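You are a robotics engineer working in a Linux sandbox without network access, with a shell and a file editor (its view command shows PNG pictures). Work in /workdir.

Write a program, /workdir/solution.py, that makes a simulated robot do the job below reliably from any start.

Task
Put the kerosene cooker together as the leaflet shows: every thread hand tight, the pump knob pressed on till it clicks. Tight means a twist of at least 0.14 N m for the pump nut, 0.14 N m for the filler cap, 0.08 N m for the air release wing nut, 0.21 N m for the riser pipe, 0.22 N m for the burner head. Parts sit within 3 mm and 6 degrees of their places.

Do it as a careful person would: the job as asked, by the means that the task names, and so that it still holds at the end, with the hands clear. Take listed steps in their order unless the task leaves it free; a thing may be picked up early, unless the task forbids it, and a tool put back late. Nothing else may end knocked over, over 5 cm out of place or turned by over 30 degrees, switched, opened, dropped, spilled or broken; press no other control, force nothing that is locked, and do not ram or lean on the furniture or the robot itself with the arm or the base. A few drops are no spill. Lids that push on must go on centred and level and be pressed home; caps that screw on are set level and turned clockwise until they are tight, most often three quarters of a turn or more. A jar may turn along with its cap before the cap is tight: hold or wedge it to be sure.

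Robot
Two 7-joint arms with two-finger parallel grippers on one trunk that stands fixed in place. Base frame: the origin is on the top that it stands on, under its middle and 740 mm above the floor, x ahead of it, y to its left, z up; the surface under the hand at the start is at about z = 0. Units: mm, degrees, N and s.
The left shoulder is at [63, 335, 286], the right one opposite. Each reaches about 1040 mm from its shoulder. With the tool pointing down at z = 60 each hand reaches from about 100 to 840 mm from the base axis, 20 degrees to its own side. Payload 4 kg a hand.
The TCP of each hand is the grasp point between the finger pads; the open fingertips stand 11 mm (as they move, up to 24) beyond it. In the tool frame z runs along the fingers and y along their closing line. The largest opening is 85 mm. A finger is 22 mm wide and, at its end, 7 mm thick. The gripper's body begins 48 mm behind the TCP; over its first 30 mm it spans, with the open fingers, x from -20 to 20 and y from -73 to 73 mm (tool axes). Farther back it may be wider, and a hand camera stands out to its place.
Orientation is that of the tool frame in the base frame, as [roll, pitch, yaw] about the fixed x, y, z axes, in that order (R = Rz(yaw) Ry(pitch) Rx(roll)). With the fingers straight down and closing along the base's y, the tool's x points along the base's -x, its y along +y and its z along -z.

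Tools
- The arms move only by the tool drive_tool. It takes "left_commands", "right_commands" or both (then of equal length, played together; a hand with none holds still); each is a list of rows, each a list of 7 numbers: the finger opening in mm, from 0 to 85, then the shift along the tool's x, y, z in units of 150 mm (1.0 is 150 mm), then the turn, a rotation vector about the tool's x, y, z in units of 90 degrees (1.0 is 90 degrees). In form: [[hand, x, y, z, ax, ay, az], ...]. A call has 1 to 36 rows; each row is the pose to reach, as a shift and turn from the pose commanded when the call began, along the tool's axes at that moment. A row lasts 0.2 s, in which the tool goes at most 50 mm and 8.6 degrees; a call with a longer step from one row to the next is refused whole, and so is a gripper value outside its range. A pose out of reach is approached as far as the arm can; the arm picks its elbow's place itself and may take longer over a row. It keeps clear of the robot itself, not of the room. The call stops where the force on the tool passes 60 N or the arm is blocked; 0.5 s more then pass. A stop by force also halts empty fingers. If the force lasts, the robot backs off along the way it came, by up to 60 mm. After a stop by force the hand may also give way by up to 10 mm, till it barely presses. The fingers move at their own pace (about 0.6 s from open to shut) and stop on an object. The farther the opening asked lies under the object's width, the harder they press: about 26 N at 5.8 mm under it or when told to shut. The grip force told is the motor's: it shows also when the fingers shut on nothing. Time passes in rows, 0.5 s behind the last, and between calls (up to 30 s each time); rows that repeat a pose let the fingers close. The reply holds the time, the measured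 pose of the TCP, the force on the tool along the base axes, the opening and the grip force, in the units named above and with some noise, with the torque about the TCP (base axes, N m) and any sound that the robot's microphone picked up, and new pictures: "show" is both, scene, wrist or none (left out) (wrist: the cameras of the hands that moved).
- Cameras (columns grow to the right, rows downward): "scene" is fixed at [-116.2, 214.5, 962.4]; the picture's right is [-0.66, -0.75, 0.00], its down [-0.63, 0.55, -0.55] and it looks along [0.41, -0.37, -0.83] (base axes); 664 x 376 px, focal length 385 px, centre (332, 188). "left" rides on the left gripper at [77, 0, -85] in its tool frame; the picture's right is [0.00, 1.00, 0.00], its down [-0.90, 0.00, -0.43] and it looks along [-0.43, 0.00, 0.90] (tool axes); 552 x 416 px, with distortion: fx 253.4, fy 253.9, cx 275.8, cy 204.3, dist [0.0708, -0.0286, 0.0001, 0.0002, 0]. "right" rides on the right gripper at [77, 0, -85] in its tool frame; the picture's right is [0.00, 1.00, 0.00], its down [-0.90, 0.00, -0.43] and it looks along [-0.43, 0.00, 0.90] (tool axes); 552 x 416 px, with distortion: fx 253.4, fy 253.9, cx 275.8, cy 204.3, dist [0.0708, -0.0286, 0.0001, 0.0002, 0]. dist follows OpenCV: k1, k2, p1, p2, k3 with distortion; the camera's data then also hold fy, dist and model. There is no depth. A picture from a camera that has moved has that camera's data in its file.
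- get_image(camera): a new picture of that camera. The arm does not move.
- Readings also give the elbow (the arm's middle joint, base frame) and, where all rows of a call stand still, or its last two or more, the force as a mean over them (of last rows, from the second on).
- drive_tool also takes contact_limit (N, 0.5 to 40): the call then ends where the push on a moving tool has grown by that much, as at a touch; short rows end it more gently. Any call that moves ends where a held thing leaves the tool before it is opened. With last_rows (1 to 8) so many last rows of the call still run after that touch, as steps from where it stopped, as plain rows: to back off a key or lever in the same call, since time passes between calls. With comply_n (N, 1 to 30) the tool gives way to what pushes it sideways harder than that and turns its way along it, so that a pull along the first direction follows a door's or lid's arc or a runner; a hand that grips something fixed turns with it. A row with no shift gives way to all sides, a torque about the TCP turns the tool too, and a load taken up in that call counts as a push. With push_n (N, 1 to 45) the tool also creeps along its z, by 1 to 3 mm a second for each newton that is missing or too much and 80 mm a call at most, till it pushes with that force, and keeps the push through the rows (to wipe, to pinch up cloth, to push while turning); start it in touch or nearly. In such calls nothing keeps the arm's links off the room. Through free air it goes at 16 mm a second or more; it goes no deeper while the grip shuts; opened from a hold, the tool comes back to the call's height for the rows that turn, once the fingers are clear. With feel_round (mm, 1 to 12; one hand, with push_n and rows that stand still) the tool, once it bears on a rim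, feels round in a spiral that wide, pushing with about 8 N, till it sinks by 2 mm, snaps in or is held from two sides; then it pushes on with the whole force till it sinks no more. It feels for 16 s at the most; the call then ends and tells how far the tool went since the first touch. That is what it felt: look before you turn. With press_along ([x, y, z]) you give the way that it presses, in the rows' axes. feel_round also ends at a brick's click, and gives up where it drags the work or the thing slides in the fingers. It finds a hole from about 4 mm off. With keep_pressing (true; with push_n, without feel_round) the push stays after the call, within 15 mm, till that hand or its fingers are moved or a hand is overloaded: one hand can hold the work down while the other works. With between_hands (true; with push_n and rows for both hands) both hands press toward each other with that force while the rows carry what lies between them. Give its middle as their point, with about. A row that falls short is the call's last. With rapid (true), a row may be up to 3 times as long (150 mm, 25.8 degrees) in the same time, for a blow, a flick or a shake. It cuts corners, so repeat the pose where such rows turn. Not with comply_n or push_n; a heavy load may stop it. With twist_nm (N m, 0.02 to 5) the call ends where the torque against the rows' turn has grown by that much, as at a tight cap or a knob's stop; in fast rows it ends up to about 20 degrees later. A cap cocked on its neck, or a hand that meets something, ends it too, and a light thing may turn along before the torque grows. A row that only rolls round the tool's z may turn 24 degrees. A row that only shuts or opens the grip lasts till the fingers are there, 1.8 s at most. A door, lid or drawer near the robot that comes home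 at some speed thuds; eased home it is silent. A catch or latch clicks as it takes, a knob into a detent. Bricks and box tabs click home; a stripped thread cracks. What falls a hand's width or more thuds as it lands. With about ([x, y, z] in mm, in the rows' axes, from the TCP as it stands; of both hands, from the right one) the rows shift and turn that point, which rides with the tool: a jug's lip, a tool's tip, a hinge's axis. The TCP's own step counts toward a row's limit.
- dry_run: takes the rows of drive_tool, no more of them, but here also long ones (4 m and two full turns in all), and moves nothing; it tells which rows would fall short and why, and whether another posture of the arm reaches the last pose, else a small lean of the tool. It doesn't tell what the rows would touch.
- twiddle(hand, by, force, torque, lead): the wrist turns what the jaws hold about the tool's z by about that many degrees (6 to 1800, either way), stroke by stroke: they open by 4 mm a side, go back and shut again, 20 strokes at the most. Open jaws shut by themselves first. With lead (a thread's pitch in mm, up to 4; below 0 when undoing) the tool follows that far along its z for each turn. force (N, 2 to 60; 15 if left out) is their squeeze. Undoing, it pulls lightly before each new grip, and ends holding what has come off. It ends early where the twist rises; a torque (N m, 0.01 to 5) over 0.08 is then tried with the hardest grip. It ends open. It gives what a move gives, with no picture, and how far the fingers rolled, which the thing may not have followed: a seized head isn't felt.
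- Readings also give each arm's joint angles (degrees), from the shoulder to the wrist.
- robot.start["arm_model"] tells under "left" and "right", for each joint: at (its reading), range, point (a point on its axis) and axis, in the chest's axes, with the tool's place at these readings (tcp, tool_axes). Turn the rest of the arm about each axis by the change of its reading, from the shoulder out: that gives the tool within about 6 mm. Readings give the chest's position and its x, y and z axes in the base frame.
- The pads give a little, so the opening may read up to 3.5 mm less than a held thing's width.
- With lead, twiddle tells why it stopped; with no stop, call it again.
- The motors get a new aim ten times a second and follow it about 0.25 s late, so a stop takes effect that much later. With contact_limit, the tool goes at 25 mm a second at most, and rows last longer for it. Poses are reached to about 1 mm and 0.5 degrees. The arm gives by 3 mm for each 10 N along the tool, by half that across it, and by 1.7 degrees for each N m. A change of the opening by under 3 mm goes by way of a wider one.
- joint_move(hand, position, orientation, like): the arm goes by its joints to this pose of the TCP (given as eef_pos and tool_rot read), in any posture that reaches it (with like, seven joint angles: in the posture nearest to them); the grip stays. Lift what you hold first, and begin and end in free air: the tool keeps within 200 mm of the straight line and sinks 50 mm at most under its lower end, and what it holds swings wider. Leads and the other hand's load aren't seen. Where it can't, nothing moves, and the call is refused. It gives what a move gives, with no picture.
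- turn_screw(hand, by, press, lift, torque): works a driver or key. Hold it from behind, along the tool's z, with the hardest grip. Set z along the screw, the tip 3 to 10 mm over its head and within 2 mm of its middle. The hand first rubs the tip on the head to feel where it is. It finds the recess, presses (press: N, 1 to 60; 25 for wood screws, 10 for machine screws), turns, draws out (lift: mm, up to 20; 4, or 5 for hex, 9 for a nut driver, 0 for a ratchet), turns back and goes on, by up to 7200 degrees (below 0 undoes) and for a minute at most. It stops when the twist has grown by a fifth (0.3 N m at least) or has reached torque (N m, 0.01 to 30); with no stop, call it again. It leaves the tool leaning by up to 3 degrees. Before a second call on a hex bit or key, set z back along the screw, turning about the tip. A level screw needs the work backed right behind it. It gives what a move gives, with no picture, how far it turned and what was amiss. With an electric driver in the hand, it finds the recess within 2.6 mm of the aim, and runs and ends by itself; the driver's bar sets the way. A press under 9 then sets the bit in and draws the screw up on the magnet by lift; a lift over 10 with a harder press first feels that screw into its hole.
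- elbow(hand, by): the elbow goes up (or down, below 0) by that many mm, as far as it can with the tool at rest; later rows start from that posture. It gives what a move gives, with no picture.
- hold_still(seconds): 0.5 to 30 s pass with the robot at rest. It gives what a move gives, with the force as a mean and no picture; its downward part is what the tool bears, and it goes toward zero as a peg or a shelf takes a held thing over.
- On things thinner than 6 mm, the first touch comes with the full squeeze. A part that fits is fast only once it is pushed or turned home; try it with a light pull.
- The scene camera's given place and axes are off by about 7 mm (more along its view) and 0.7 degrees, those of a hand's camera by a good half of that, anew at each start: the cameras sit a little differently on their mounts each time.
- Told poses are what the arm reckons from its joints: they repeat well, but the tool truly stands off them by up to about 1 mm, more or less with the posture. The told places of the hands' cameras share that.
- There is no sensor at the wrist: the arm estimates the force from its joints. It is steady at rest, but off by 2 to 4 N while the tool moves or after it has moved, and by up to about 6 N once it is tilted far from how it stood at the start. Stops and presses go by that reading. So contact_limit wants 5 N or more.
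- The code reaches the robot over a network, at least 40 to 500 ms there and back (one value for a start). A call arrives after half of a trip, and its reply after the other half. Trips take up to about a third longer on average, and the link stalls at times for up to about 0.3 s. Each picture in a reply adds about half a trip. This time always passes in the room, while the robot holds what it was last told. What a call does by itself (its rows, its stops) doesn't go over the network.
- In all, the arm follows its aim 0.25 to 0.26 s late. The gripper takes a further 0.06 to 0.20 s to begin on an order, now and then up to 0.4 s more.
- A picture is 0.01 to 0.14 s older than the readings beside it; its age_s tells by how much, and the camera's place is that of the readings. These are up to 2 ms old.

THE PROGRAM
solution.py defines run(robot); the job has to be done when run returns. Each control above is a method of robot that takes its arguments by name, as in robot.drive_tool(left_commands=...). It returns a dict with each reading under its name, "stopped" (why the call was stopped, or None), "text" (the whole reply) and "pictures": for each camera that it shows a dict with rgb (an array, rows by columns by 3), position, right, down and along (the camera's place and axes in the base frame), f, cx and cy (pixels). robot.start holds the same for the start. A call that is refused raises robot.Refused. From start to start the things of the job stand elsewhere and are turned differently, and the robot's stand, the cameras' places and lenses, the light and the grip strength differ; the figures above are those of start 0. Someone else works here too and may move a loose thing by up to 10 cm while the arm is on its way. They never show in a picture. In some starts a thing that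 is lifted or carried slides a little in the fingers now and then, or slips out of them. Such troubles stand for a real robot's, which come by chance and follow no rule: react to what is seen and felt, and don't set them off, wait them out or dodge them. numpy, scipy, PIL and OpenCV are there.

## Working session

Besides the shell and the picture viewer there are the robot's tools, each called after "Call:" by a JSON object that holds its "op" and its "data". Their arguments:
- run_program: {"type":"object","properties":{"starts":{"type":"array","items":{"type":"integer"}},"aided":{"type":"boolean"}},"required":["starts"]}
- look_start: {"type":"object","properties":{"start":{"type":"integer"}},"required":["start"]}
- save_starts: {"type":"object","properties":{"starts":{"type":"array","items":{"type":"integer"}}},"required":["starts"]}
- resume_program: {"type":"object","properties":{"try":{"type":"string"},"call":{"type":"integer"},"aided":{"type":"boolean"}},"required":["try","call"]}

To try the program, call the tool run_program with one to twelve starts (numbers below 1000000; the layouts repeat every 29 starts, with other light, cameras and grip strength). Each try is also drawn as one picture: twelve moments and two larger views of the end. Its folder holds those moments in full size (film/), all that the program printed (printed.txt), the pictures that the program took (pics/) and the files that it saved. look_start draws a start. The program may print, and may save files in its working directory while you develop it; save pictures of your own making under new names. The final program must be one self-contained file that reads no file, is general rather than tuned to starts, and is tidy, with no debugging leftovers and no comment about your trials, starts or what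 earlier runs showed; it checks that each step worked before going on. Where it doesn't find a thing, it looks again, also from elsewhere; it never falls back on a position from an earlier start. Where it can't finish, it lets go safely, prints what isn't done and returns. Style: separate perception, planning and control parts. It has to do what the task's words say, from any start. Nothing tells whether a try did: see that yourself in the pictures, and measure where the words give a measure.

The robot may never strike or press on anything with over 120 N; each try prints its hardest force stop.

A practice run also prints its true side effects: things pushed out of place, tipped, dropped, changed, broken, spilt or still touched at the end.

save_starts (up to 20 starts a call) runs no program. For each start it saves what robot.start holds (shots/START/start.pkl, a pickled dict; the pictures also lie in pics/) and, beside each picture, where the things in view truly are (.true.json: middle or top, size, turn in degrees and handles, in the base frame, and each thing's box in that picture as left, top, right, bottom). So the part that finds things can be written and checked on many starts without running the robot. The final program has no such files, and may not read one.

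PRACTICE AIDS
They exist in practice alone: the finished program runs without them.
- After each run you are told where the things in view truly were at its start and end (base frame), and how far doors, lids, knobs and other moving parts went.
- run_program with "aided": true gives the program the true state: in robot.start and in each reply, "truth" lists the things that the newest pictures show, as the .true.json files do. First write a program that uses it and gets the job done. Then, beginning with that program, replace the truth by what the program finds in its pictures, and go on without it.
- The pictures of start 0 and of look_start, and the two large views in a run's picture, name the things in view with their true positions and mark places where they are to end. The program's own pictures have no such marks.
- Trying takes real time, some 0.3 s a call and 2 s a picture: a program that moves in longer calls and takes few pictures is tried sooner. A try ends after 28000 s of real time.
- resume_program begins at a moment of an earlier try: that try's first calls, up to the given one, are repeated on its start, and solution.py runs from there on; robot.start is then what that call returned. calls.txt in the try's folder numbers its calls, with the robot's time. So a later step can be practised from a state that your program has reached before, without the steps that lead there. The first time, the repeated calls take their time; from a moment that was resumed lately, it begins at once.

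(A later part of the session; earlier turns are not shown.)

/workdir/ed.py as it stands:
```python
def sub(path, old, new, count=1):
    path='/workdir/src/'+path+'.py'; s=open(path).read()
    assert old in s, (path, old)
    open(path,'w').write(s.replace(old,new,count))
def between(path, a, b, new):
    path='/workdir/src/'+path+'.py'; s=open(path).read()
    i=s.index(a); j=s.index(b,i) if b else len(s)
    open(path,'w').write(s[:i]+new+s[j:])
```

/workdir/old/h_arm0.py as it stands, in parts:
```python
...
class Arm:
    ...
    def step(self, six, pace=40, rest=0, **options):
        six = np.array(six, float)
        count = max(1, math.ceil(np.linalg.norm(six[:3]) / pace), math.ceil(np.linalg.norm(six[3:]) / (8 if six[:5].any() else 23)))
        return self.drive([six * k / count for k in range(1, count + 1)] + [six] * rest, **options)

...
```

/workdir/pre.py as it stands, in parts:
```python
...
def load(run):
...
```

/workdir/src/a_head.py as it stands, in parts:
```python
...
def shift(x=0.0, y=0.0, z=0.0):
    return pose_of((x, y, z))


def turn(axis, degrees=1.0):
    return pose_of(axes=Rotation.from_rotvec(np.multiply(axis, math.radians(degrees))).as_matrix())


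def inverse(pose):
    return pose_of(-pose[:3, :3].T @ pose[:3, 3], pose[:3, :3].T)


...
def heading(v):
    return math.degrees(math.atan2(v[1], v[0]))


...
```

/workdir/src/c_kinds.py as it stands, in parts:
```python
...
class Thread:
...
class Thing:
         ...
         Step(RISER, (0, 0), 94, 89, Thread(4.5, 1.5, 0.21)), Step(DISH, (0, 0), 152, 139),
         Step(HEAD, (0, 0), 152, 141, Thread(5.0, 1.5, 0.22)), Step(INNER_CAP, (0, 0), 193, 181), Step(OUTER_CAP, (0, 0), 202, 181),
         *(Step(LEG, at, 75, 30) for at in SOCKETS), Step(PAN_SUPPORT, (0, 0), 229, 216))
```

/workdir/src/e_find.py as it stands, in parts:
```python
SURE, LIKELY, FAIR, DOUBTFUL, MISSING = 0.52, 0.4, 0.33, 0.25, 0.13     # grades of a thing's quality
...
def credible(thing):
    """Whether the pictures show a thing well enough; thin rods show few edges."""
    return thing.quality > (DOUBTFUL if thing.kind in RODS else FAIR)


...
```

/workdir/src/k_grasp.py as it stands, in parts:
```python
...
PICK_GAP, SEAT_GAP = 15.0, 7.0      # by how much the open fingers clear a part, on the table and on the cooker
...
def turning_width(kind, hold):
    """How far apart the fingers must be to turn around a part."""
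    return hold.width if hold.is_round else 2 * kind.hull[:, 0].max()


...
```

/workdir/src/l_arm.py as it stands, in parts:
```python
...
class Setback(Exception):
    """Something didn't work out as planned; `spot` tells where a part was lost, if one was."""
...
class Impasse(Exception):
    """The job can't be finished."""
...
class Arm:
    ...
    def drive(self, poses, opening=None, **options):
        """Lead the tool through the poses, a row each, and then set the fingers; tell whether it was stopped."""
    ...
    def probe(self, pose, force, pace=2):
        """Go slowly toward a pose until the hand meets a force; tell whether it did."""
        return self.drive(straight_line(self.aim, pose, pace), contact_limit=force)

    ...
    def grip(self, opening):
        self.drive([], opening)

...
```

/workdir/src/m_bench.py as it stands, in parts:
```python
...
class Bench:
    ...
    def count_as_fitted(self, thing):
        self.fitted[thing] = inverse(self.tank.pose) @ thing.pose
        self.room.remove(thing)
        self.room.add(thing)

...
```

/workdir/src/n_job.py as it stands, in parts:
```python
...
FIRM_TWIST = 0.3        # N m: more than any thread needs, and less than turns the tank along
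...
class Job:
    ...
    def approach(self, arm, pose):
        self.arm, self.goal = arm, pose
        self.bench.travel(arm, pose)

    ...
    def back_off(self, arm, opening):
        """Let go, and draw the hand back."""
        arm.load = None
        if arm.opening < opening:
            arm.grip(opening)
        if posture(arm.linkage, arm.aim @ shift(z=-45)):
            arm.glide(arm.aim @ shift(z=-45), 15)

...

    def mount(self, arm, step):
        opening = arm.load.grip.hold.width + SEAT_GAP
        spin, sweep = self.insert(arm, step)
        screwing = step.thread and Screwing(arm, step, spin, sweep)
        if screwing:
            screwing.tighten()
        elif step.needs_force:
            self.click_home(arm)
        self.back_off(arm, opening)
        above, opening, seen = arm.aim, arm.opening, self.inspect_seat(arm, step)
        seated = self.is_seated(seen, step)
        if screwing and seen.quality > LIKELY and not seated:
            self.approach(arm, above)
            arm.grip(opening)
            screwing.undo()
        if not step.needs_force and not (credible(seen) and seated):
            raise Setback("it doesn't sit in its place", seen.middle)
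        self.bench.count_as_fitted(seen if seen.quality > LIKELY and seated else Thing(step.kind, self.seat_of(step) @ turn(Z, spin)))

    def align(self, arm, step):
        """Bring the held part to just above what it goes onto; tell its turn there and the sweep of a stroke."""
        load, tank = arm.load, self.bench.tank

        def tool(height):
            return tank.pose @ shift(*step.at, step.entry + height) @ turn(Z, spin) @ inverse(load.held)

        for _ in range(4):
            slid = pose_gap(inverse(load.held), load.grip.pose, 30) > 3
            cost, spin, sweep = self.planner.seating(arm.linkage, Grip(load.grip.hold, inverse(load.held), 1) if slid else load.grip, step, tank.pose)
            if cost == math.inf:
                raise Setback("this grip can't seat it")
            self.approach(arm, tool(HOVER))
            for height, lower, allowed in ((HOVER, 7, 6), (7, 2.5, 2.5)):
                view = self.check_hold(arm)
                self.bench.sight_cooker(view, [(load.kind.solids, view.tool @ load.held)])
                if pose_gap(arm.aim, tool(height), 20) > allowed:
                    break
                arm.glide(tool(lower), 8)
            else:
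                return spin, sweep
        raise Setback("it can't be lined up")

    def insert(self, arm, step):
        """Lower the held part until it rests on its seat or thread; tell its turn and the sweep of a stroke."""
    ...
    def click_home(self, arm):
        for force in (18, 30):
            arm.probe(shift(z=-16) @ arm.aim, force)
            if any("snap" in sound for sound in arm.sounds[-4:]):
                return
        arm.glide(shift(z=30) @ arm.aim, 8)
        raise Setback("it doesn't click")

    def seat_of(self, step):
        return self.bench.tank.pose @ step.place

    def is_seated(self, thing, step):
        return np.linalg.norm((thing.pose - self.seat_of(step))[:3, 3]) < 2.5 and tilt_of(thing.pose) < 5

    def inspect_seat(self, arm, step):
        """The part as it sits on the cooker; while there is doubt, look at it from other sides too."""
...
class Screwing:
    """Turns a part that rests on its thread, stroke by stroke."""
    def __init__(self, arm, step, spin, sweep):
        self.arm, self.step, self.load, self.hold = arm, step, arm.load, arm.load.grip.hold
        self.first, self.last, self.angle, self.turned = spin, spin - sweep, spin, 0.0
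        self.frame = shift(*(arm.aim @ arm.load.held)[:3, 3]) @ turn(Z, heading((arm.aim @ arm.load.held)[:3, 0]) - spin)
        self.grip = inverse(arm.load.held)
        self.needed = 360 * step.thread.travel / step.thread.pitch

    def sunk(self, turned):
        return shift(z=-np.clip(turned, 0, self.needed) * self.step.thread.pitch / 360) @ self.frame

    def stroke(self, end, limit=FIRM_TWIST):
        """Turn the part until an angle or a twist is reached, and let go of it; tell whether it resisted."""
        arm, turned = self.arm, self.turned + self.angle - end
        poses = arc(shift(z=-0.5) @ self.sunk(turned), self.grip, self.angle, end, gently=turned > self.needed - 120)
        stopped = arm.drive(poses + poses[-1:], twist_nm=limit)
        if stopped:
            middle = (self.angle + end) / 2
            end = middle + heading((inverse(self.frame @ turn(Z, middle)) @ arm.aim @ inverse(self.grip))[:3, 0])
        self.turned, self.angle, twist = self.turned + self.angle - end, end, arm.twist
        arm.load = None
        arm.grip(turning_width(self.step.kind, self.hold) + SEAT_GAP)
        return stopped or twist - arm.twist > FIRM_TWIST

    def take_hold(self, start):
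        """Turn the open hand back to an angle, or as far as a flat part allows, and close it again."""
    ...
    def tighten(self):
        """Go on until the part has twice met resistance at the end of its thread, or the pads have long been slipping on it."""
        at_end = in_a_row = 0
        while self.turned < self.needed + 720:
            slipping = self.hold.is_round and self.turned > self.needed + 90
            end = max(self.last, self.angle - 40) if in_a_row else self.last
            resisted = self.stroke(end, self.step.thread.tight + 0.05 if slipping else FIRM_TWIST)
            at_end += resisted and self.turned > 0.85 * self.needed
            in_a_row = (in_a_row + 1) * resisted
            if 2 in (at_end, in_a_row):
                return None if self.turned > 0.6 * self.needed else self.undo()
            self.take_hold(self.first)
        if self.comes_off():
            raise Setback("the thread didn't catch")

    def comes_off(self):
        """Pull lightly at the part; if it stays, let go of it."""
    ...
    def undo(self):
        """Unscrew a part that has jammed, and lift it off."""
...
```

```bash
cd /workdir; cat trace.py rp.py plib.py st.py; cat watch.sh
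```

```text
# ---- dev tracing (not part of the final program) ----
import pickle as _pk, time as _time, traceback as _tb, io as _io, os as _os, resource as _res
_G = globals(); _LOG = open('log.txt', 'w'); _S = dict(t=0.0, calls=0, truth=None, kind=None, views=0); _REC = open('rec.pkl', 'wb')
np.set_printoptions(precision=1, suppress=True, linewidth=220)
def _log(*a): print('%6.1f #%d' % (_S['t'], _S['calls']), *a, file=_LOG, flush=True)
class _P(_pk.Pickler):
    def persistent_id(s, o):
        if isinstance(o, Kind): return ('kind', o.name)
        if isinstance(o, type) and _G.get(o.__name__) is o and o.__module__ == __name__: return ('class', o.__name__)
        if isinstance(o, View) and hasattr(o, 'no'): return ('view', o.no, o.lens.mount.tolist(), None if o.lens.table is None else o.lens.table.tolist())
        if o is _S.get('robot'): return ('robot',)
def _rec(*o): _P(_REC).dump(o); _REC.flush()
def _th(t): return 'None' if t is None else f'{t.kind.name[-9:]} q{t.quality:.2f} n{t.edges} {t.middle} t{tilt_of(t.pose):.1f}'
def _true(name=None):
    return [(t['centre'], t['tilt']) + ((t['yaw'],) if 'tank' in t['name'] else ()) for t in _S['truth'] or [] if t['name'] == (name or _S['kind'])] if _S['truth'] else ''
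def _wrap(owner, name, after=None, before=None):
    f = owner[name] if isinstance(owner, dict) else getattr(owner, name)
    def g(*a, **k):
        if before: before(*a, **k)
        t0 = _time.process_time(); r = f(*a, **k); _S['cpu'] = _time.process_time() - t0
        if after: after(r, *a, **k)
        return r
    owner.__setitem__(name, g) if isinstance(owner, dict) else setattr(owner, name, g)
def _noted(r, arm, reply):
    _S['t'] = reply['time_s']
    if reply.get('truth'): _S['truth'] = reply['truth']
    if reply.get('heard'): _log('HEARD', reply['heard'])
    if reply.get('stopped') and 'as much as was asked' not in reply['stopped'] and 'torque grew' not in reply['stopped']: _log('STOPPED', arm.side, reply['stopped'][:140], arm.pose[:3, 3], reply[arm.side + '_ft_force'])
    if arm.fell_short and _S.get('control') != 'elbow': _log('SHORT', [v for k, v in reply.items() if 'out of reach' in k], arm.joints)
    arm.force = reply[arm.side + '_ft_force']; _S['tw'] = _S.get('tw', [0])[-3:] + [arm.twist]
_wrap(Arm, 'note', _noted)
class _Abort(BaseException): pass
def _count(arm, control, **k):
    if _S['t'] > _CFG.get('time', 2200) or _os.path.exists('/workdir/STOP') or _S.get('setbacks', 0) > _CFG.get('setbacks', 12): raise _Abort()
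    _S['calls'] += 1; _S['control'] = control
_wrap(Arm, 'call', before=_count)
def _looked(v, arm):
    v.no = _S['views']; _S['views'] += 1; p = arm.reply['pictures'][arm.side]
    _rec('view', v.no, arm.side, {**p, 'rgb': cv2.imencode('.png', np.asarray(p['rgb']))[1].tobytes()}, v.tool, v.width, arm.reply.get('truth'), _S['t'])
_wrap(Arm, 'look', _looked)
_init = Setback.__init__
def _sb(s, m, spot=None): _init(s, m, spot); _S['setbacks'] = _S.get('setbacks', 0) + (not any(f.name == 'view_from' for f in _tb.extract_stack())); _log('SETBACK', m, spot, '<'.join(f.name for f in _tb.extract_stack()[-2::-1] if f.name != 'g').split('<carry_out')[0][:50])
Setback.__init__ = _sb
_wrap(Arm, 'follow', lambda r, arm, route: _log('  went', arm.side, arm.aim[:3, 3], len(route.postures), 'tres', route.trespass, arm.joints.round()))
_wrap(Arm, 'probe', lambda r, arm, pose, force, **k: _log('  probe', force, r, 'left %.1f' % pose_gap(arm.pose, pose, 0), 'part', (arm.pose @ arm.load.held)[:3, 3] if arm.load else '', arm.force))
_wrap(Arm, 'feel_round', lambda r, arm: _log('  felt', arm.pose[:3, 3], arm.reply['text'][-200:].replace('\n', ' ') if 0 else {k: v for k, v in arm.reply.items() if not k.startswith(('left_', 'right_', 'chest', 'text', 'pictures', 'truth', 'time'))}))
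def _recorded(name, show):
    def after(r, *a, **k): _log(' ', name, 'v%d' % (_S['views'] - 1), show(r, *a), '%.1fs' % _S['cpu'])
    _wrap(_G, name, after, lambda *a, **k: _rec('call', name, a, k))
_recorded('find_again', lambda r, views, thing, *a: f'{_th(r)} moved {r.middle - thing.middle if r else 0} {_true()}')
_recorded('find_in_hand', lambda r, view, kind, held, *a: f'q{r.quality:.2f} n{r.edges} d{(r.pose - held)[:3, 3]} r{rotation_vector(r.pose @ inverse(held))} at {carry(view.tool @ r.pose, kind.middle)} {_true()}')
_recorded('find_cooker', lambda r, view, tank, *a: f'q{r.quality:.2f} n{r.edges} d{(r.pose - tank)[:3, 3]} at {r.pose[:3, 3]} {heading(r.pose[:3, 0]):.1f} {_true("cooker tank")}')
_recorded('find_on_cooker', lambda r, view, kind, seat, *a: f'{_th(r)} d{(r.pose - seat)[:3, 3]} {_true()}')
_wrap(_G, 'find_large', lambda r, *a: _log('  large', _th(r), '%.1fs' % _S['cpu']))
_wrap(_G, 'find_stray_rod', lambda r, *a: _log('  stray', _th(r), '%.1fs' % _S['cpu']))
_wrap(_G, 'find_rods', lambda r, *a: _log('  rods', [_th(t) for t in r]))
_wrap(_G, 'find_small', lambda r, *a: _log('  small %.1fs' % _S['cpu'], *('\n      ' + _th(t) for t in r)))
_wrap(Planner, 'choose', lambda p, pl, *a: _log('  plan', p and ('LR'[pl.linkages.index(p.linkage)], round(p.cost, 1), 'lean %.0f' % tilt_of(p.grip.pose @ turn(X, 180)), None if p.spot is None else (p.spot[:3, 3], round(tilt_of(p.spot)))), '%.1fs' % _S['cpu']))
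_wrap(Job, 'lift', lambda r, job, arm, *a: _log('  lifted', arm.width, arm.squeeze, arm.load.held[:3, 3]))
_wrap(Screwing, 'stroke', lambda r, s, *a: _log('  stroke %.0f/%.0f' % (s.turned, s.needed), 'RESISTED' if r else '', 'twist %.2f' % (_S['tw'][-2] - _S['tw'][-1]), s.arm.pose[:3, 3], s.arm.joints[[2, 6]]))
_wrap(Bench, 'search', before=lambda b, kind, spot=None: _log('SEARCH', kind.name, spot))
_wrap(Bench, 'scrutinise', lambda r, b, t, *a: _log('  scrutiny', _th(t), '->', _th(r), r and len(r.views), _true(t.kind.name)))
_wrap(_G, 'follow_up', lambda r, view, t, *a: _log('  followed', _th(r), r and len(r.views)))
def _drop(job, arm, step):
    k = str(STEPS.index(step)); how = _CFG.get('drop', {}).pop(k, None)
    if how is None: return
    tank = job.bench.tank.middle; p = arm.aim[:3, 3]; goal = p + (tank - p) * [1, 1, 0] * how[0]; goal[2] = how[1]
    job.bench.travel(arm, pose_of(goal, arm.aim[:3, :3]) @ turn(Y, (how + [0])[2])); w = arm.opening; load, arm.load = arm.load, None; _log('  FORCED DROP', arm.aim[:3, 3])
    arm.drive([arm.aim] * 2, load.grip.hold.width + 12); arm.load = load; arm.grip(w)
_wrap(Job, 'insert', before=_drop)
def _step(job, step):
    _S['kind'] = step.kind.name; _log('==', step.kind.name, 'cpu %.0f' % _time.process_time(), 'mem %d' % (_res.getrusage(_res.RUSAGE_SELF).ru_maxrss // 1024), _time.strftime('%H:%M:%S'))
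    b = _io.BytesIO(); keep = [(a.reply, a.sounds) for a in job.bench.arms]
    for a in job.bench.arms: a.reply = None
    _P(b).dump(job); _rec('state', STEPS.index(step), _S['calls'], b.getvalue())
    for a, (r, s) in zip(job.bench.arms, keep): a.reply = r
_wrap(Job, 'carry_out', before=_step)
import json as _js
_ALL = _js.load(open('/workdir/devcfg.json')); _CFG = {**_ALL.get('all', {}), **_ALL.get(_os.getcwd().split('start')[-1], {})}
ATTEMPTS = _CFG.get('attempts', ATTEMPTS)
def _yaw(arm):
    arm.drive([arm.aim], show='wrist'); return [(t['name'][-5:], t['yaw'], t['foot_top_z']) for t in _S['truth'] or [] if t['name'] in (_S['kind'], 'cooker tank', 'riser pipe')]
def _measure(r, s):
    if not _CFG.get('measure') or not s.hold.is_round or abs(s.grip[2, 2]) < 0.999: return
    arm = s.arm; s.take_hold(s.first); arm.load = None; arm.grip(s.hold.width + 7); _log('  MEASURE', _yaw(arm), heading(arm.pose[:3, 0]))
    for tq in (s.step.thread.tight, s.step.thread.tight + 0.1):
        rep = arm.call('twiddle', hand=arm.side, by=20, torque=tq, lead=1.5); arm.aim, arm.opening = arm.pose, arm.width
        _log('  MEASURE', tq, rep['stopped'], rep.get('fingers rolled'), rep.get('strokes'), 'hd %.0f' % heading(arm.pose[:3, 0]), arm.width, _yaw(arm))
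_wrap(Screwing, 'tighten', _measure)
class _U(_pk.Unpickler):
    def persistent_load(s, p):
        return {'kind': lambda: next(k for k in _G.values() if isinstance(k, Kind) and k.name == p[1]), 'class': lambda: _G[p[1]], 'robot': lambda: _S['robot'], 'view': lambda: _view(*p[1:])}[p[0]]()
    def find_class(s, m, n): return _G[n] if n in _G and isinstance(_G[n], type) and _G[n].__module__ == __name__ else super().find_class(m, n)
def _view(no, mount, table):
    _, _, side, p, tool, width, *_ = _S['old'][no]; lens = Lens(np.array(mount)); lens.table = None if table is None else np.float32(table)
    v = View({**p, 'rgb': cv2.imdecode(np.frombuffer(p['rgb'], np.uint8), 1)}, lens, tool, width).mask_fingers(); v.no = no; return v
def _resumed(robot, folder, index):
    f = open(f'/workdir/runs/{folder}/rec.pkl', 'rb'); _S['old'] = {}
    while True:
        r = _U(f).load()
        if r[0] == 'view': _S['old'][r[1]] = r; _rec(*r); _S['views'] = r[1] + 1
        if r[0] == 'state' and r[1] == index: break
    job = _U(_io.BytesIO(r[3])).load(); _S['calls'] = r[2]; del _S['old']
    for a in job.bench.arms: a.note(robot.start)
    return job
def _dev(robot):
    if 'resume' in _CFG: job = _resumed(robot, _CFG['resume'], _CFG['steps'][0])
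    else: job = Job(robot); job.bench.survey()
    for k in _CFG['steps']:
        try: job.carry_out(STEPS[k]); _log('DONE', STEPS[k].kind.name)
        except Impasse as e: _log('IMPASSE', e)
    job.stand_clear()
_run = run
def run(robot):
    _S['robot'] = robot; _log('pid', _os.getpid(), _os.getcwd(), _time.strftime('%H:%M:%S'))
    try: (_dev if 'steps' in _CFG else _run)(robot)
    except _Abort: _log('ABORT'); print('watchdog')
    except BaseException: _log(_tb.format_exc()); raise
    finally: _log('END cpu %.0f' % _time.process_time(), _time.strftime('%H:%M:%S'))
# replay loader for runs/*/rec.pkl
exec(open('pre.py').read())
class _U(pickle.Unpickler):
    def persistent_load(s,p):
        return {'kind':lambda:next(k for k in globals().values() if isinstance(k,Kind) and k.name==p[1]),'class':lambda:globals()[p[1]],'robot':lambda:None,'view':lambda:s.rec.view(*p[1:])}[p[0]]()
    def find_class(s,m,n): return globals()[n] if n in globals() and isinstance(globals()[n],type) and globals()[n].__module__==__name__ else super().find_class(m,n)
class Rec:
    """.calls: list of (name, last view no, offset); .get(i) -> args"""
    def __init__(s,run):
        s.f=open(f'runs/{run}/rec.pkl','rb'); s.raw={}; s.calls=[]; s.states={}; s.lazy=True; last=-1
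        while True:
            at=s.f.tell()
            try: r=s._load(s.f)
            except (EOFError,pickle.UnpicklingError): break
            if r[0]=='view': s.raw[r[1]]=r; last=r[1]
            elif r[0]=='call': s.calls.append((r[1],last,at))
            elif r[0]=='state': s.states[r[1]]=r
        s.lazy=False
    def _load(s,f): u=_U(f); u.rec=s; return u.load()
    def view(s,no,mount=None,table=None):
        if s.lazy: s.__dict__.setdefault('lens',{})[no]=(mount,table); return None
        _,_,side,p,tool,width,truth,t=s.raw[no]
        if mount is None: mount,table=s.lens[max([k for k in s.lens if s.raw[k][2]==side],key=lambda k:-abs(k-no))]
        lens=Lens(np.array(mount)); lens.table=None if table is None else np.float32(table)
        v=View({**p,'rgb':cv2.imdecode(np.frombuffer(p['rgb'],np.uint8),1)},lens,tool,width).mask_fingers(); v.no=no; v.truth=truth; v.side=side; v.t=t; return v
    def args(s,name,no):
        at=next(a for n,l,a in s.calls if n==name and l==no); s.f.seek(at); return s._load(s.f)[2]
    def nos(s,name): return [l for n,l,a in s.calls if n==name]
    def job(s,k):
        import io; return s._load(io.BytesIO(s.states[k][3]))
def true_near(v,kind,p):
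    c=[t for t in v.truth or [] if t['name']==kind.name]
    return min(c,key=lambda t:np.linalg.norm(np.array(t['centre'])-p),default=None)
def grid(ims,n):
    h=max(i.shape[0] for i in ims); w=max(i.shape[1] for i in ims); ims=[np.pad(i,((0,h-i.shape[0]),(0,w-i.shape[1]),(0,0))) for i in ims]
    ims+=[np.zeros_like(ims[0])]*(-len(ims)%n); return np.vstack([np.hstack(ims[k:k+n]) for k in range(0,len(ims),n)])
exec(open('pre.py').read())
def linkages(k):
    s=pickle.load(open(f'shots/{k}/start.pkl','rb'))
    return [Linkage(s['arm_model'][h],np.array(s['chest position'])) for h in('left','right')], s['pictures']['scene']['position']
def play(room,L,tank,things):
    pl=Planner(room,L); last=None; out=[]
    for step in STEPS:
        t0=time.time(); c=[t for t in things if t.kind is step.kind]
        if not c: out.append(step.kind.name[-6:]+' -'); room.add(Thing(step.kind,tank.pose@step.place)); continue
        th=min(c,key=lambda t:flat_distance(t.middle,tank.middle)); things.remove(th); s=step.kind.name[-6:]; may=tilt_of(th.pose)+10
        for _ in range(4):
            p=pl.choose(th,step,tank.pose,may,last)
            if p is None: s+=' NONE'; break
            last=p.linkage; lean=tilt_of(p.grip.pose@turn(X,180))*np.sign(-p.grip.pose[0,2])
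            s+=f" {'LR'[L.index(last)]}{p.cost:.1f}"+(f'^{lean:.0f}' if abs(lean)>1 else '')
            if p.spot is None:
                if step.thread: room.refresh(without=th); s+=' w%d'%pl.seating(last,p.grip,step,tank.pose)[2]
                break
            room.remove(th); th=Thing(th.kind,p.spot); room.add(th); may=tilt_of(p.spot)-45; s+=f'>({p.spot[0,3]:.0f},{p.spot[1,3]:.0f},t{tilt_of(p.spot):.0f})'
        room.remove(th); room.add(Thing(step.kind,tank.pose@step.place))
        if time.time()-t0>8: s+=' %.0fs'%(time.time()-t0)
        out.append(s)
    return ' | '.join(out)
def scene(k):
    r=f'016_start{k}'; al,_=load_cal(r); L,mast=linkages(k); room=Room([l.foot for l in L])
    for v in al:
        if v.tag in('first','survey','tank'): room.carve(v)
    things=[Thing(KINDS[n],p,q) for n,p,q in pickle.load(open(f'runs/{r}/all.pkl','rb'))]; room.add(*things)
    return room,L,things
def tank_of(k):
    for f in sorted(glob.glob(f'shots/{k}/pics/*.true.json')):
        J=json.load(open(f)); T=J if isinstance(J,list) else J['things']
        for t in T:
            if t['name']=='cooker tank': return shift(*t['centre'][:2])@turn(Z,t['yaw'])
exec(open('rp.py').read().split("exec(open('pre.py').read())")[1])
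def chain(job,th,step,verbose=False):
    """plan/stage until seated"""
    b=job.bench; room=b.room; pl=job.planner; L=pl.linkages; room.add(th); staged=False; s=''; worst=0; t0=time.time()
    for n in range(5):
        try: p=job.plan(th,step,staged)
        except Setback: s+=' NONE'; worst=999; break
        lean=tilt_of(p.grip.pose@turn(X,180))*np.sign(-p.grip.pose[0,2]); worst=max(worst,p.cost)
        s+=f" {'LR'[L.index(p.linkage)]}{p.cost:.1f}"+(f'^{lean:.0f}' if abs(lean)>1 else '')
        if p.spot is None: break
        room.remove(th); th=Thing(th.kind,p.spot); room.add(th); staged=True; s+=f'>({p.spot[0,3]:.0f},{p.spot[1,3]:.0f},t{tilt_of(p.spot):.0f})'
    else: worst=999; s+=' LOOP'
    room.remove(th); return worst,s+' %.0fs'%(time.time()-t0)
import re,glob,sys,collections
D=collections.defaultdict(list)
for f in sorted(sum((glob.glob(f'runs/{r}_start*/log.txt') for r in sys.argv[1:]),[])):
    kind=None; rows=[]
    for l in list(open(f))+['== end cpu']:
        m=re.search(r'== (.*) cpu',l)
        if m:
            if rows:
                need=rows[0][1]; D[kind].append(f[5:-8].ljust(12)+lean.ljust(4)+' '.join(f'{t-need:+d}{"R" if r else ""}({w})' for t,_,r,w in rows if t>need-130 or r))
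            kind=m[1]; rows=[]
        m=re.search(r"'lean (\d+)'",l)
        if m: lean=m[1]
        m=re.search(r'stroke (-?\d+)/(\d+) (RESISTED)? twist (\S+)',l)
        if m: rows.append((int(m[1]),int(m[2]),bool(m[3]),m[4]))
for k,v in D.items(): print(k); print('\n'.join(v))
#!/bin/bash
# stop a batch when several tries crash
for i in $(seq 1 600); do sleep 10; n=$(grep -l Traceback /workdir/runs/$1_start*/log.txt 2>/dev/null | wc -l); if [ "$n" -ge 3 ]; then touch /workdir/STOP; exit; fi; done
```

```bash
cd /workdir; python st.py 020 021 022 2>/dev/null | cut -c1-220; grep -n "wing nut" -A60 runs/022_start32/log.txt | sed -n 1,10p >/dev/null; awk '/== air release/{f=1} f{print}' runs/022_start32/log.txt | head -70 | cut -c1-230
```

```text
air release wing nut
020_start1  0   +0(0.17) +1R(0.19) +3R(0.13)
020_start12 0   +0(0.11) +0R(0.15) +1R(-0.01)
020_start16 0   +0(0.21) +1R(0.12) +3R(0.16)
020_start17 0   +0(0.22) +1R(0.22) +5R(0.67)
020_start2  0   +0(0.17) +1R(0.02) +5R(-0.08)
020_start25 0   +0(0.11) +2R(0.43) +16R(0.42)
020_start6  0   -2120R(0.01) +0(0.17) +1R(0.25) +2R(0.50)
020_start7  0   +0(0.15) +1R(-0.10) +3R(0.20)
020_start8  0   +0(0.21) +1R(0.34) +2R(0.61)
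022_start32 0   +0(0.20) +20R(0.33) +60(0.27)
022_start35 8   +0(0.09) +3R(0.41) +43R(0.49)
022_start36 0   +0(0.17) +1R(0.41) +5R(0.62)
022_start42 0   +0(0.22) +2R(0.33) +42R(0.47)
022_start44 0   +0(0.10) +0R(0.29) +5R(0.59)
022_start48 0   +0(0.15) +6R(0.43) +46R(0.44)
022_start49 0   +0(0.07) +6R(0.42) +18R(0.27)
022_start51 8   -1472R(0.05) -315R(0.01) -7R(-0.12)
022_start53 0   +0R(0.33) +0R(0.04)
022_start56 0   +0(0.10) +1R(0.36) +3R(0.67)
riser pipe
020_start10 0   -120(0.00) +0(0.06) +7R(-0.27) +19R(-0.14)
020_start12 0   -120(0.04) -40(-0.08) +35R(-0.34) +39R(-0.26)
020_start16 0   -90(0.05) +0(0.17) +23R(-0.25) +26R(-0.17)
020_start17 0   -120(-0.11) -40(-0.01) +40R(0.34) +57R(-0.03)
020_start2  0   -90(0.04) +0(0.13) +15R(-0.12) +31R(0.04)
020_start25 0   -90(0.00) -1R(-0.03) +32R(0.00)
020_start7  0   -120(0.06) -40(-0.02) +40(0.01) +93R(-0.05) +112R(0.09)
020_start8  0   -120(-0.13) -40(0.00) +8R(-0.14) +25R(-0.15)
022_start36 0   -120(-0.05) -40(0.03) +39R(-0.10) +49R(0.15)
022_start42 0   -810R(-0.04) -533R(-0.01) -50R(-0.02) -10(0.02) +17R(-0.03)
022_start44 0   -120(0.05) -40(-0.02) +15R(-0.15) +55(0.07) +71R(-0.01)
022_start48 0   -120(-0.02) -40(-0.03) +40(-0.02) +95R(-0.04) +102R(-0.35)
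022_start49 0   -120(-0.03) -40(0.10) +40(0.19) +120(0.16) +200(0.00) +280(0.11) +360(-0.05) +440(-0.16) +520(-0.09) +532R(0.02) +572(0.14) +652(-0.09) +704R(-0.05)
022_start51 0   -120(0.03) -40(-0.04) -2R(0.00) +13R(0.02)
022_start56 0   -120(0.06) -40(-0.05) +38R(-0.27) +45R(0.09)
burner head
020_start10 0   -100R(-0.38) -96R(-0.19)
020_start12 0   -105R(-0.21) -102R(-0.20)
020_start16 0   -102R(-0.22) -99R(0.11)
020_start17 0   -102R(-0.21) -99R(-0.08)
020_start2  0   -102R(-0.27) -99R(-0.18)
020_start25 0   -106R(-0.12) -99R(-0.13)
020_start7  0   -96R(-0.50) -94R(-0.24)
020_start8  0   -101R(-0.18) -97R(-0.19)
022_start36 0   -103R(-0.20) -99R(-0.17)
022_start42 0   -96R(-0.05) -94R(-0.18)
022_start44 0   -102R(-0.21) -98R(-0.38)
022_start48 8   -102R(-0.15) -100R(-0.22)
022_start49 0   -98R(-0.05) -96R(-0.17)
022_start51 0   -994R(-0.02) -75R(-0.15) -74R(-0.38)
022_start56 0   -103R(-0.15) -101R(-0.18)
pump nut
020_start11 0   -100(0.06) +9R(-0.26) +16R(-0.14)
020_start12 0   +5R(-0.22) +21R(-0.12)
020_start16 0   -7R(-0.18) +0R(-0.17)
020_start17 0   -120(0.03) +9R(-0.12) +16R(-0.09)
020_start2  0   +2R(-0.21) +7R(-0.22)
020_start25 0   -120(0.04) +47R(-0.11) +87(0.19) +105R(-0.11)
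020_start7  0   -600R(0.31) -80(0.12) +53R(-0.16) +66R(0.04)
020_start8  0   -120(-0.12) +9R(-0.03) +11R(-0.03)
022_start36 0   +0R(-0.03) +14R(-0.04)
022_start40 0   -120(0.00) +3R(-0.18) +9R(-0.18)
022_start42 0   -120(0.15) -5R(-0.02) +24R(-0.01)
022_start44 0   -120(0.04) +120(0.02) +121R(-0.15) +125R(-0.09)
022_start48 0   -120(-0.05) +10R(-0.12) +12R(-0.14)
022_start49 0   -120(0.10) +19R(-0.21) +59(0.05) +165R(-0.09)
022_start51 0   -120(-0.07) +16R(-0.15) +20R(-0.02)
022_start56 0   +30R(-0.01) +39R(-0.03)
filler cap
020_start12 0   -8R(-0.23) +13R(-0.10)
020_start16 0   +17R(-0.16) +20R(-0.15)
020_start17 0   +8R(-0.12) +29R(-0.15)
020_start2  0   +2R(-0.22) +7R(-0.18)
020_start25 0   -1R(-0.19) +39(0.17) +50R(-0.05)
020_start6  0   -943R(0.01) +8R(-0.13) +8R(-0.07)
020_start7  0   -120(0.17) +16R(-0.06) +32R(-0.18)
020_start8  0   -120(-0.05) +3R(-0.17) +19R(-0.13)
022_start35 0   +22R(0.00) +25R(-0.05)
022_start36 0   +3R(-0.13) +17R(-0.20)
022_start42 0   -120(-0.16) -1R(-0.18) +39(0.17) +190R(0.03)
022_start44 0   -120(0.06) +18R(-0.25) +34R(-0.15)
022_start48 0   -120(0.14) +14R(-0.14) +21R(-0.05)
022_start49 0   +70(0.15) +107R(-0.09) +114R(-0.22)
022_start51 0   -766R(-0.03) -6(0.21) +7R(0.03) +24R(-0.13)
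022_start53 0   -3R(-0.22) +1R(-0.16)
022_start56 0   +17R(-0.10) +47R(-0.21)
 346.8 #101 == air release wing nut cpu 65 mem 316 00:01:38
 346.8 #101   plan ('R', np.float64(5.8), 'lean 0', (array([270., 100.,   0.]), 0)) 1.1s
 351.2 #102   went left [272. 118. 335.] 1 tres 0.0 [ 47.  -1.   3. 103.   0.  79.   0.]
 356.3 #104   went right [ 264.9 -621.5  158.1] 2 tres 0.0 [-55.  18.   0. 116.   0.  46. -28.]
 358.9 #106   find_again v35  wing nut q0.59 n66 [ 264.5 -622.5   14. ] t0.0 moved [-0.4 -1.  -0. ]  0.2s
 358.9 #106   followed  wing nut q0.66 n66 [ 264.5 -622.5   14. ] t0.0 1
 361.7 #108   find_again v36  wing nut q0.62 n152 [ 264.5 -622.3   14. ] t0.0 moved [-0.   0.3 -0. ]  0.2s
 361.7 #108   followed  wing nut q0.66 n152 [ 264.5 -622.3   14. ] t0.0 2
 364.9 #109   probe 10 False left 0.7 part  [0.5, -0.3, 1.5]
 367.8 #111   lifted 4.1 16.6 [-0.5 -0.  37.8]
 371.5 #112   went left [349.7 407.7 335. ] 1 tres 0.0 [ -6.  -1.   9. 103.   0.  79.   0.]
 381.6 #115   went right [270.2 100.4  82.8] 3 tres 0.0 [63. 38. -1. 98.  2. 44. -5.]
 382.6 #116   find_in_hand v37 q0.58 n14 d[-0.1 -0.   1.6] r[ 0. -0.  0.] at [270.5  99.5  57.7]  0.1s
 386.1 #118   probe 6 True left 7.6 part [269.5 100.2   1.5] [-0.5, -0.8, 1.8]
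 389.2 #120   plan ('L', np.float64(10.4), 'lean 16', None) 1.2s
 393.3 #121   went right [ 272.  -117.8  335. ] 1 tres 0.0 [ 47.  -1.   2. 103.   0.  78.   1.]
 399.9 #122   went left [286.9 129.2 155.6] 1 tres 0.0 [ 22.  13.  -3. 127. -22.  43. 111.]
 402.1 #124   find_again v38  wing nut q0.53 n64 [269.  100.7  14. ] t0.0 moved [-1.   0.7 -0. ]  0.2s
 402.1 #124   followed  wing nut q1.00 n64 [269.  100.7  14. ] t0.0 1
 404.9 #126   find_again v39  wing nut q0.64 n150 [269.2 101.1  14. ] t0.0 moved [ 0.2  0.4 -0. ]  0.1s
 404.9 #126   followed  wing nut q1.00 n150 [269.2 101.1  14. ] t0.0 2
 408.1 #127   probe 10 False left 0.9 part  [-0.8, -2.3, 0.2]
 411.0 #129   lifted 4.1 16.0 [-10.6  -0.   38.7]
 416.1 #130   went right [ 356.9 -626.9  335. ] 1 tres 0.0 [-43.  15.   3.  84.  -1.  81.   1.]
 429.0 #132   went left [ 139.2 -216.2  158.2] 2 tres 0.0 [ 88.  34.  -0.  91.  17.  45. -58.]
 430.0 #133   find_in_hand v40 q0.31 n3 d[ 0. -0.  0.] r[ 0. -0.  0.] at [ 139.6 -216.   132.2]  0.1s
 430.0 #133   find_cooker v40 q0.52 n393 d[-0.2 -0.4 -0. ] at [ 149.9 -161.9    0. ] -10.6  0.1s
 432.8 #135   find_in_hand v41 q0.18 n3 d[ 0. -0.  0.] r[-0.  0.  0.] at [ 139.6 -218.3  114.2]  0.1s
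 432.8 #135   find_cooker v41 q0.53 n368 d[-0.  -0.5  0. ] at [ 149.9 -162.4    0.1] -10.4  0.1s
 435.5 #137   probe 6 True left 12.0 part [ 139.2 -216.7   92.5] [-2.0, -2.2, -2.9]
 442.9 #139   stroke 180/2160  twist -0.02 [ 139.7 -218.5  132.4] [-60.4 118. ]
 456.5 #142   stroke 360/2160  twist 0.00 [ 140.2 -217.2  132.4] [-59.8 117.8]
 470.3 #145   stroke 540/2160  twist -0.12 [ 140.9 -217.5  131.3] [-61.  117.6]
 484.6 #148   stroke 720/2160  twist 0.02 [ 140.3 -218.2  131.8] [-61.7 117.4]
 498.3 #151   stroke 900/2160  twist 0.10 [ 140.5 -217.4  130.2] [-62. 117.]
 512.1 #154   stroke 1080/2160  twist 0.14 [ 140.2 -217.4  130.2] [-62.5 117. ]
 526.4 #157   stroke 1260/2160  twist 0.11 [ 140.7 -217.1  129.4] [-62.5 116.9]
 540.1 #160   stroke 1440/2160  twist 0.14 [ 140.5 -217.1  129.5] [-62.5 117.1]
 554.6 #163   stroke 1620/2160  twist -0.02 [ 140.1 -217.7  129.3] [-63.7 116.5]
 568.9 #166   stroke 1800/2160  twist 0.04 [ 140.9 -218.3  129.2] [-63.4 116.9]
 584.6 #169   stroke 1980/2160  twist 0.00 [ 141.  -217.3  127.6] [-63.3 116.4]
 598.5 #172   stroke 2160/2160  twist 0.20 [ 140.7 -217.5  127.7] [-63.1 116.6]
 608.4 #175   stroke 2180/2160 RESISTED twist 0.33 [ 140.  -216.6  128.5] [-11.2 -42.5]
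 613.5 #178   stroke 2220/2160  twist 0.27 [ 140.2 -216.4  125.2] [-32.4   0.8]
 618.1 #180 STOPPED left stopped in row 11 (left hand): the held thing left the tool; the commanded pose is now the measured one [ 134.5 -219.4  129.7] [-1.5, -3.6, -0.6]
 619.5 #181 SETBACK it slipped out of the fingers [ 136.8 -218.4  127.8] call<drive<stroke<tighten<mount
 621.9 #183   find_cooker v42 q0.54 n363 d[ 2.9 10.9 -0.1] at [ 152.8 -151.5   -0. ] -14.5  0.3s
 621.9 #183   find_on_cooker v42  wing nut q0.46 n65 [ 138.7 -205.7  100. ] t0.1 d[-0.1  0.1 -0. ]  0.1s
 621.9 #183   plan ('R', np.float64(6.4), 'lean 25', (array([270., 100.,   0.]), 0)) 1.9s
 634.4 #186   went left [465.6 221.4 335. ] 1 tres 0.0 [16. 15.  2. 83. -0. 82.  1.]
 639.2 #187   went right [ 185.1 -173.5  228.5] 1 tres 0.0 [ 44.  10.  -1. 117.  -4.  77.  -8.]
 641.6 #189   find_again v43  wing nut q0.37 n64 [ 139.7 -205.7   99.9] t0.1 moved [ 1.  -0.1 -0. ]  0.1s
 641.6 #189   followed  wing nut q0.46 n64 [ 139.7 -205.7   99.9] t0.1 1
 644.4 #191   find_again v44  wing nut q0.40 n143 [ 139.6 -205.9   99.9] t0.1 moved [-0.  -0.2 -0. ]  0.2s
 644.4 #191   find_again v44  wing nut q0.37 n79 [ 139.6 -206.    99.9] t0.1 moved [-0.1 -0.3 -0. ]  0.1s
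 644.4 #191   followed  wing nut q0.46 n143 [ 139.6 -205.9   99.9] t0.1 2
 647.7 #192   probe 10 False left 0.9 part  [-1.3, -1.3, 0.5]
 651.6 #194 STOPPED right stopped in row 5 (right hand): the held thing left the tool; the commanded pose is now the measured one [ 145.4 -203.   218.9] [-1.3, -1.3, 2.2]
 652.9 #195 SETBACK it slipped out of the fingers [ 144.2 -202.8  119. ] call<drive<glide<lift<take
 655.7 #197   find_cooker v45 q0.21 n123 d[71.9 49.2  0. ] at [ 224.7 -102.3   -0. ] -29.2  13.2s
 655.7 #197 SETBACK the cooker can't be made out None sight_cooker<inspect_seat<locate
 671.7 #199   find_cooker v46 q0.25 n80 d[83.5 70.4  0. ] at [236.3 -81.1   0. ] -14.5  11.4s
 671.7 #199   find_on_cooker v46  wing nut q0.04 n12 [ 222.3 -135.3  100. ] t0.0 d[-0.  0. -0.]  0.1s
 688.3 #200   went right [ 356.9 -626.9  335. ] 1 tres 0.0 [-44.  15.   1.  84.  -0.  81.   1.]
 695.4 #201   went left [ 138.8 -205.7  184. ] 1 tres 0.0 [  83.   37.    2.   77.   -1.   66. -119.]
 697.9 #203   find_cooker v47 q0.22 n111 d[ 72.6 -31.9  -0. ] at [ 308.9 -113.    -0. ] -4.6  7.4s
 697.9 #203 SETBACK the cooker can't be made out None sight_cooker<inspect_seat<locate
 697.9 #203 SEARCH air release wing nut [ 144.2 -202.8  119. ]
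 706.7 #204   went left [ 144.2 -202.8  210. ] 1 tres 0.0 [  82.   35.    2.   75.   -1.   69. -118.]
 722.6 #207   went left [ 144.2 -202.8  210. ] 2 tres 0.0 [ 81.  36.   0.  75.  -0.  70. 120.]
```

```bash
cd /workdir; cat ed.py; cat > /tmp/e1.py <<'EOF'
import sys; sys.path.insert(0,'/workdir')
from ed import *
between('n_job.py','    def tighten(self):','    def comes_off(self):','''    def tighten(self):
        """Go on until the part resists at the end of its thread; tell whether it is still on that.

        A round part may lag behind the pads, and a twist may be felt where there is none, so it has to resist twice."""
        stops, resisted = [], False
        lag, early, proofs = (90, 12, 2) if self.hold.is_round else (-1, 1, 1)
        while self.turned < self.needed + 720:
            overdue = self.turned > self.needed + lag
            sweep = 15 if overdue and not self.hold.is_round else 40 if resisted else 360
            resisted = self.stroke(max(self.last, self.angle - sweep), self.step.thread.tight + 0.06 if overdue else FIRM_TWIST)
            stops += [self.turned] * resisted
            is_stuck = len(stops) > 2 and stops[-1] - stops[-3] < 25
            if is_stuck or sum(stop > self.needed - early for stop in stops) == proofs:
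                return self.turned > 0.6 * self.needed or self.undo()
            self.take_hold(self.first)
        return not self.comes_off()

    def rejoin(self, seat, part):
        """Take up the poses at which the seat and the part on it are seen; tell that of the tool for taking hold."""
        behind = self.first - heading(seat[:3, :3].T @ part[:3, 0])
        self.frame = shift(z=self.step.thread.travel) @ seat
        self.angle = self.first if self.hold.is_round else self.first - behind % self.step.kind.period
        return self.sunk(self.turned) @ turn(Z, self.angle) @ self.load.grip.pose

''')
EOF
cat src/n_job.py | grep -n "undo" 
```

```text
def sub(path, old, new, count=1):
    path='/workdir/src/'+path+'.py'; s=open(path).read()
    assert old in s, (path, old)
    open(path,'w').write(s.replace(old,new,count))
def between(path, a, b, new):
    path='/workdir/src/'+path+'.py'; s=open(path).read()
    i=s.index(a); j=s.index(b,i) if b else len(s)
    open(path,'w').write(s[:i]+new+s[j:])
164:            screwing.undo()
297:                return None if self.turned > 0.6 * self.needed else self.undo()
311:    def undo(self):
```

```bash
cd /workdir; cat > /tmp/e1.py <<'EOF'
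import sys; sys.path.insert(0,'/workdir')
from ed import *
between('n_job','    def tighten(self):','    def undo(self):','''    def tighten(self):
        """Go on until the part resists at the end of its thread.

        A round part may lag behind the pads, and a twist may be felt where there is none, so it has to resist twice."""
        stops, resisted = [], False
        lag, early, proofs = (90, 12, 2) if self.hold.is_round else (-1, 1, 1)
        while self.turned < self.needed + 720:
            overdue = self.turned > self.needed + lag
            sweep = 15 if overdue and not self.hold.is_round else 40 if resisted else 360
            resisted = self.stroke(max(self.last, self.angle - sweep), self.step.thread.tight + 0.06 if overdue else FIRM_TWIST)
            stops += [self.turned] * resisted
            is_stuck = len(stops) > 2 and stops[-1] - stops[-3] < 25
            if is_stuck or sum(stop > self.needed - early for stop in stops) == proofs:
                return None if self.turned > 0.6 * self.needed else self.undo()
            self.take_hold(self.first)
        self.pull("the thread didn't catch")

    def rejoin(self, seat, part):
        """Go by the poses at which the seat and the part on it are seen now; tell that of the tool for taking hold."""
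        behind = self.first - heading(seat[:3, :3].T @ part[:3, 0])
        self.frame, self.grip = shift(z=self.step.thread.travel) @ seat, self.load.grip.pose
        self.angle = self.first if self.hold.is_round else self.first - behind % self.step.kind.period
        return self.sunk(self.turned) @ turn(Z, self.angle) @ self.grip

    def pull(self, complaint):
        """Pull lightly at the part: it is a setback if it comes off; if it stays, let go of it."""
        arm, start = self.arm, self.arm.aim
        if not arm.probe(shift(z=self.step.entry + 10 - (start @ self.load.held)[2, 3]) @ start, 7):
            self.is_off = True
            raise Setback(complaint)
        arm.load = None
        arm.drive([start], self.opening)

''')
sub('n_job','''        if self.comes_off():
            raise Setback("it jammed on the thread")
''','''        self.pull("it jammed on the thread")
''')
sub('n_job','''        self.grip = inverse(arm.load.held)
''','''        self.grip, self.opening = inverse(arm.load.held), turning_width(step.kind, self.hold) + SEAT_GAP
''')
sub('n_job','''        self.needed = 360 * step.thread.travel / step.thread.pitch
''','''        self.needed, self.is_off = 360 * step.thread.travel / step.thread.pitch, False
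''')
sub('n_job','''        arm.grip(turning_width(self.step.kind, self.hold) + SEAT_GAP)
        return stopped or twist - arm.twist > FIRM_TWIST''','''        arm.grip(self.opening)
        return stopped or twist - arm.twist > limit''')
between('n_job','    def mount(self, arm, step):','    def align(self','''    def mount(self, arm, step):
        opening = arm.load.grip.hold.width + SEAT_GAP
        spin, sweep = self.insert(arm, step)
        screwing = step.thread and Screwing(arm, step, spin, sweep)
        if screwing:
            self.screw_home(screwing)
        elif step.needs_force:
            self.click_home(arm)
        self.back_off(arm, opening)
        seen = self.inspect_seat(arm, step)
        seated = self.is_seated(seen, step)
        if screwing and seen.quality > LIKELY and not seated:
            self.return_to(screwing, seen)
            screwing.undo()
        if not step.needs_force and not (credible(seen) and seated):
            raise Setback("it doesn't sit in its place", seen.middle)
        self.bench.count_as_fitted(seen if seen.quality > LIKELY and seated else Thing(step.kind, self.seat_of(step) @ turn(Z, spin)))

    def screw_home(self, screwing):
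        """Tighten a part; where the fingers lose it and it stays on its thread, take hold of it there again."""
        seen = None
        for _ in range(4):
            try:
                if seen:
                    self.return_to(screwing, seen)
                    screwing.take_hold(screwing.angle)
                return screwing.tighten()
            except Setback:
                if screwing.is_off:
                    raise
                self.back_off(screwing.arm, screwing.opening)
                seen = self.inspect_seat(screwing.arm, screwing.step)
                if seen.quality < DOUBTFUL:
                    raise
        raise Impasse(f"the {screwing.step.kind.name} can't be screwed home")

    def return_to(self, screwing, seen):
        """Put the open fingers around a part that is on its thread."""
        arm, tool = screwing.arm, screwing.rejoin(self.seat_of(screwing.step), seen.pose)
        self.approach(arm, tool @ shift(z=-45))
        arm.grip(screwing.opening)
        if arm.probe(tool, 10, pace=5):
            raise Setback("the hand met something on the way to it", seen.middle)

''')
sub('c_kinds','Thread(5.0, 1.5, 0.22)','Thread(4.58, 1.5, 0.22)')
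EOF
python /tmp/e1.py; grep -n "twist - arm.twist" src/n_job.py; awk '/== pump nut/{f=1} f{print}' runs/022_start53/log.txt | head -30 | cut -c1-200;  awk '/== filler/{f=1} f{print}' runs/022_start53/log.txt | grep -B12 "== pump nut" | cut -c1-200
```

```text
297:        return stopped or twist - arm.twist > limit
 620.9 #209 == pump nut cpu 78 mem 326 00:10:00
 620.9 #209   plan ('L', np.float64(3.5), 'lean 0', None) 0.4s
 632.1 #212   went right [ 465.8 -221.4  335. ] 1 tres 0.0 [16. 15.  2. 84. -1. 81.  1.]
 632.1 #212 SETBACK the left arm has no free way None travel<approach<take
 632.1 #212   plan ('L', np.float64(3.1), 'lean 0', None) 0.4s
 632.1 #212 SETBACK the left arm has no free way None travel<approach<take
 632.1 #212   plan ('L', np.float64(3.3), 'lean 0', None) 0.4s
 632.1 #212 SETBACK the left arm has no free way None travel<approach<take
 632.1 #212   plan ('L', np.float64(3.4), 'lean 0', None) 0.4s
 632.1 #212 SETBACK the left arm has no free way None travel<approach<take
 632.1 #212   plan ('L', np.float64(5.2), 'lean 0', None) 0.7s
 632.1 #212 SETBACK the left arm has no free way None travel<approach<take
 632.1 #212   plan ('L', np.float64(5.4), 'lean 0', None) 0.7s
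 632.1 #212 SETBACK the left arm has no free way None travel<approach<take
 632.1 #212   plan ('L', np.float64(5.5), 'lean 0', None) 0.7s
 632.1 #212 SETBACK the left arm has no free way None travel<approach<take
 632.1 #212   plan ('L', np.float64(6.3), 'lean 0', None) 1.3s
 632.1 #212 SETBACK the left arm has no free way None travel<approach<take
 632.1 #212   plan ('L', np.float64(7.1), 'lean 0', None) 1.9s
 632.1 #212 SETBACK the left arm has no free way None travel<approach<take
 632.1 #212   plan ('L', np.float64(7.6), 'lean 0', None) 2.3s
 632.1 #212 SETBACK the left arm has no free way None travel<approach<take
 632.1 #212 END cpu 89 00:10:21
 552.1 #186   find_cooker v49 q0.47 n577 d[-0.3  0.  -0. ] at [337.4 154.3  -0. ] 172.2  0.1s
 554.3 #188   find_in_hand v50 q0.64 n146 d[ 0.1 -0.   0.1] r[-0.  0.  0.] at [390.2 146.5 110.2]  0.3s
 554.3 #188   find_cooker v50 q0.46 n538 d[-0.2 -0.   0. ] at [337.2 154.3  -0. ] 172.2  0.1s
 557.2 #190   probe 6 True left 10.0 part [390.6 147.1  90.4] [-0.3, 0.3, 1.3]
 567.2 #192   stroke 230/1080  twist 0.24 [390.5 147.7 115.9] [ 53.3 -84.2]
 578.0 #195   stroke 460/1080  twist -0.18 [390.6 147.4 114.9] [ 61.8 -80.2]
 588.6 #198   stroke 690/1080  twist -0.05 [391.  147.4 113.9] [ 60.2 -81.2]
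 599.6 #201   stroke 920/1080  twist -0.03 [391.3 146.8 113.2] [ 59.9 -81.3]
 611.8 #204   stroke 1077/1080 RESISTED twist -0.22 [391.6 146.8 112.4] [-25.4 -53.5]
 618.8 #207   stroke 1081/1080 RESISTED twist -0.16 [390.3 147.1 112.7] [-69.6  76.7]
 620.9 #209   find_cooker v51 q0.51 n558 d[ 0.7 -0.  -0. ] at [337.9 154.3  -0. ] 172.2  0.2s
 620.9 #209   find_on_cooker v51 iller cap q0.51 n158 [391.  147.1  94.7] t0.4 d[-0.3  0.1  0.2]  0.1s
 620.9 #209 == pump nut cpu 78 mem 326 00:10:00
```

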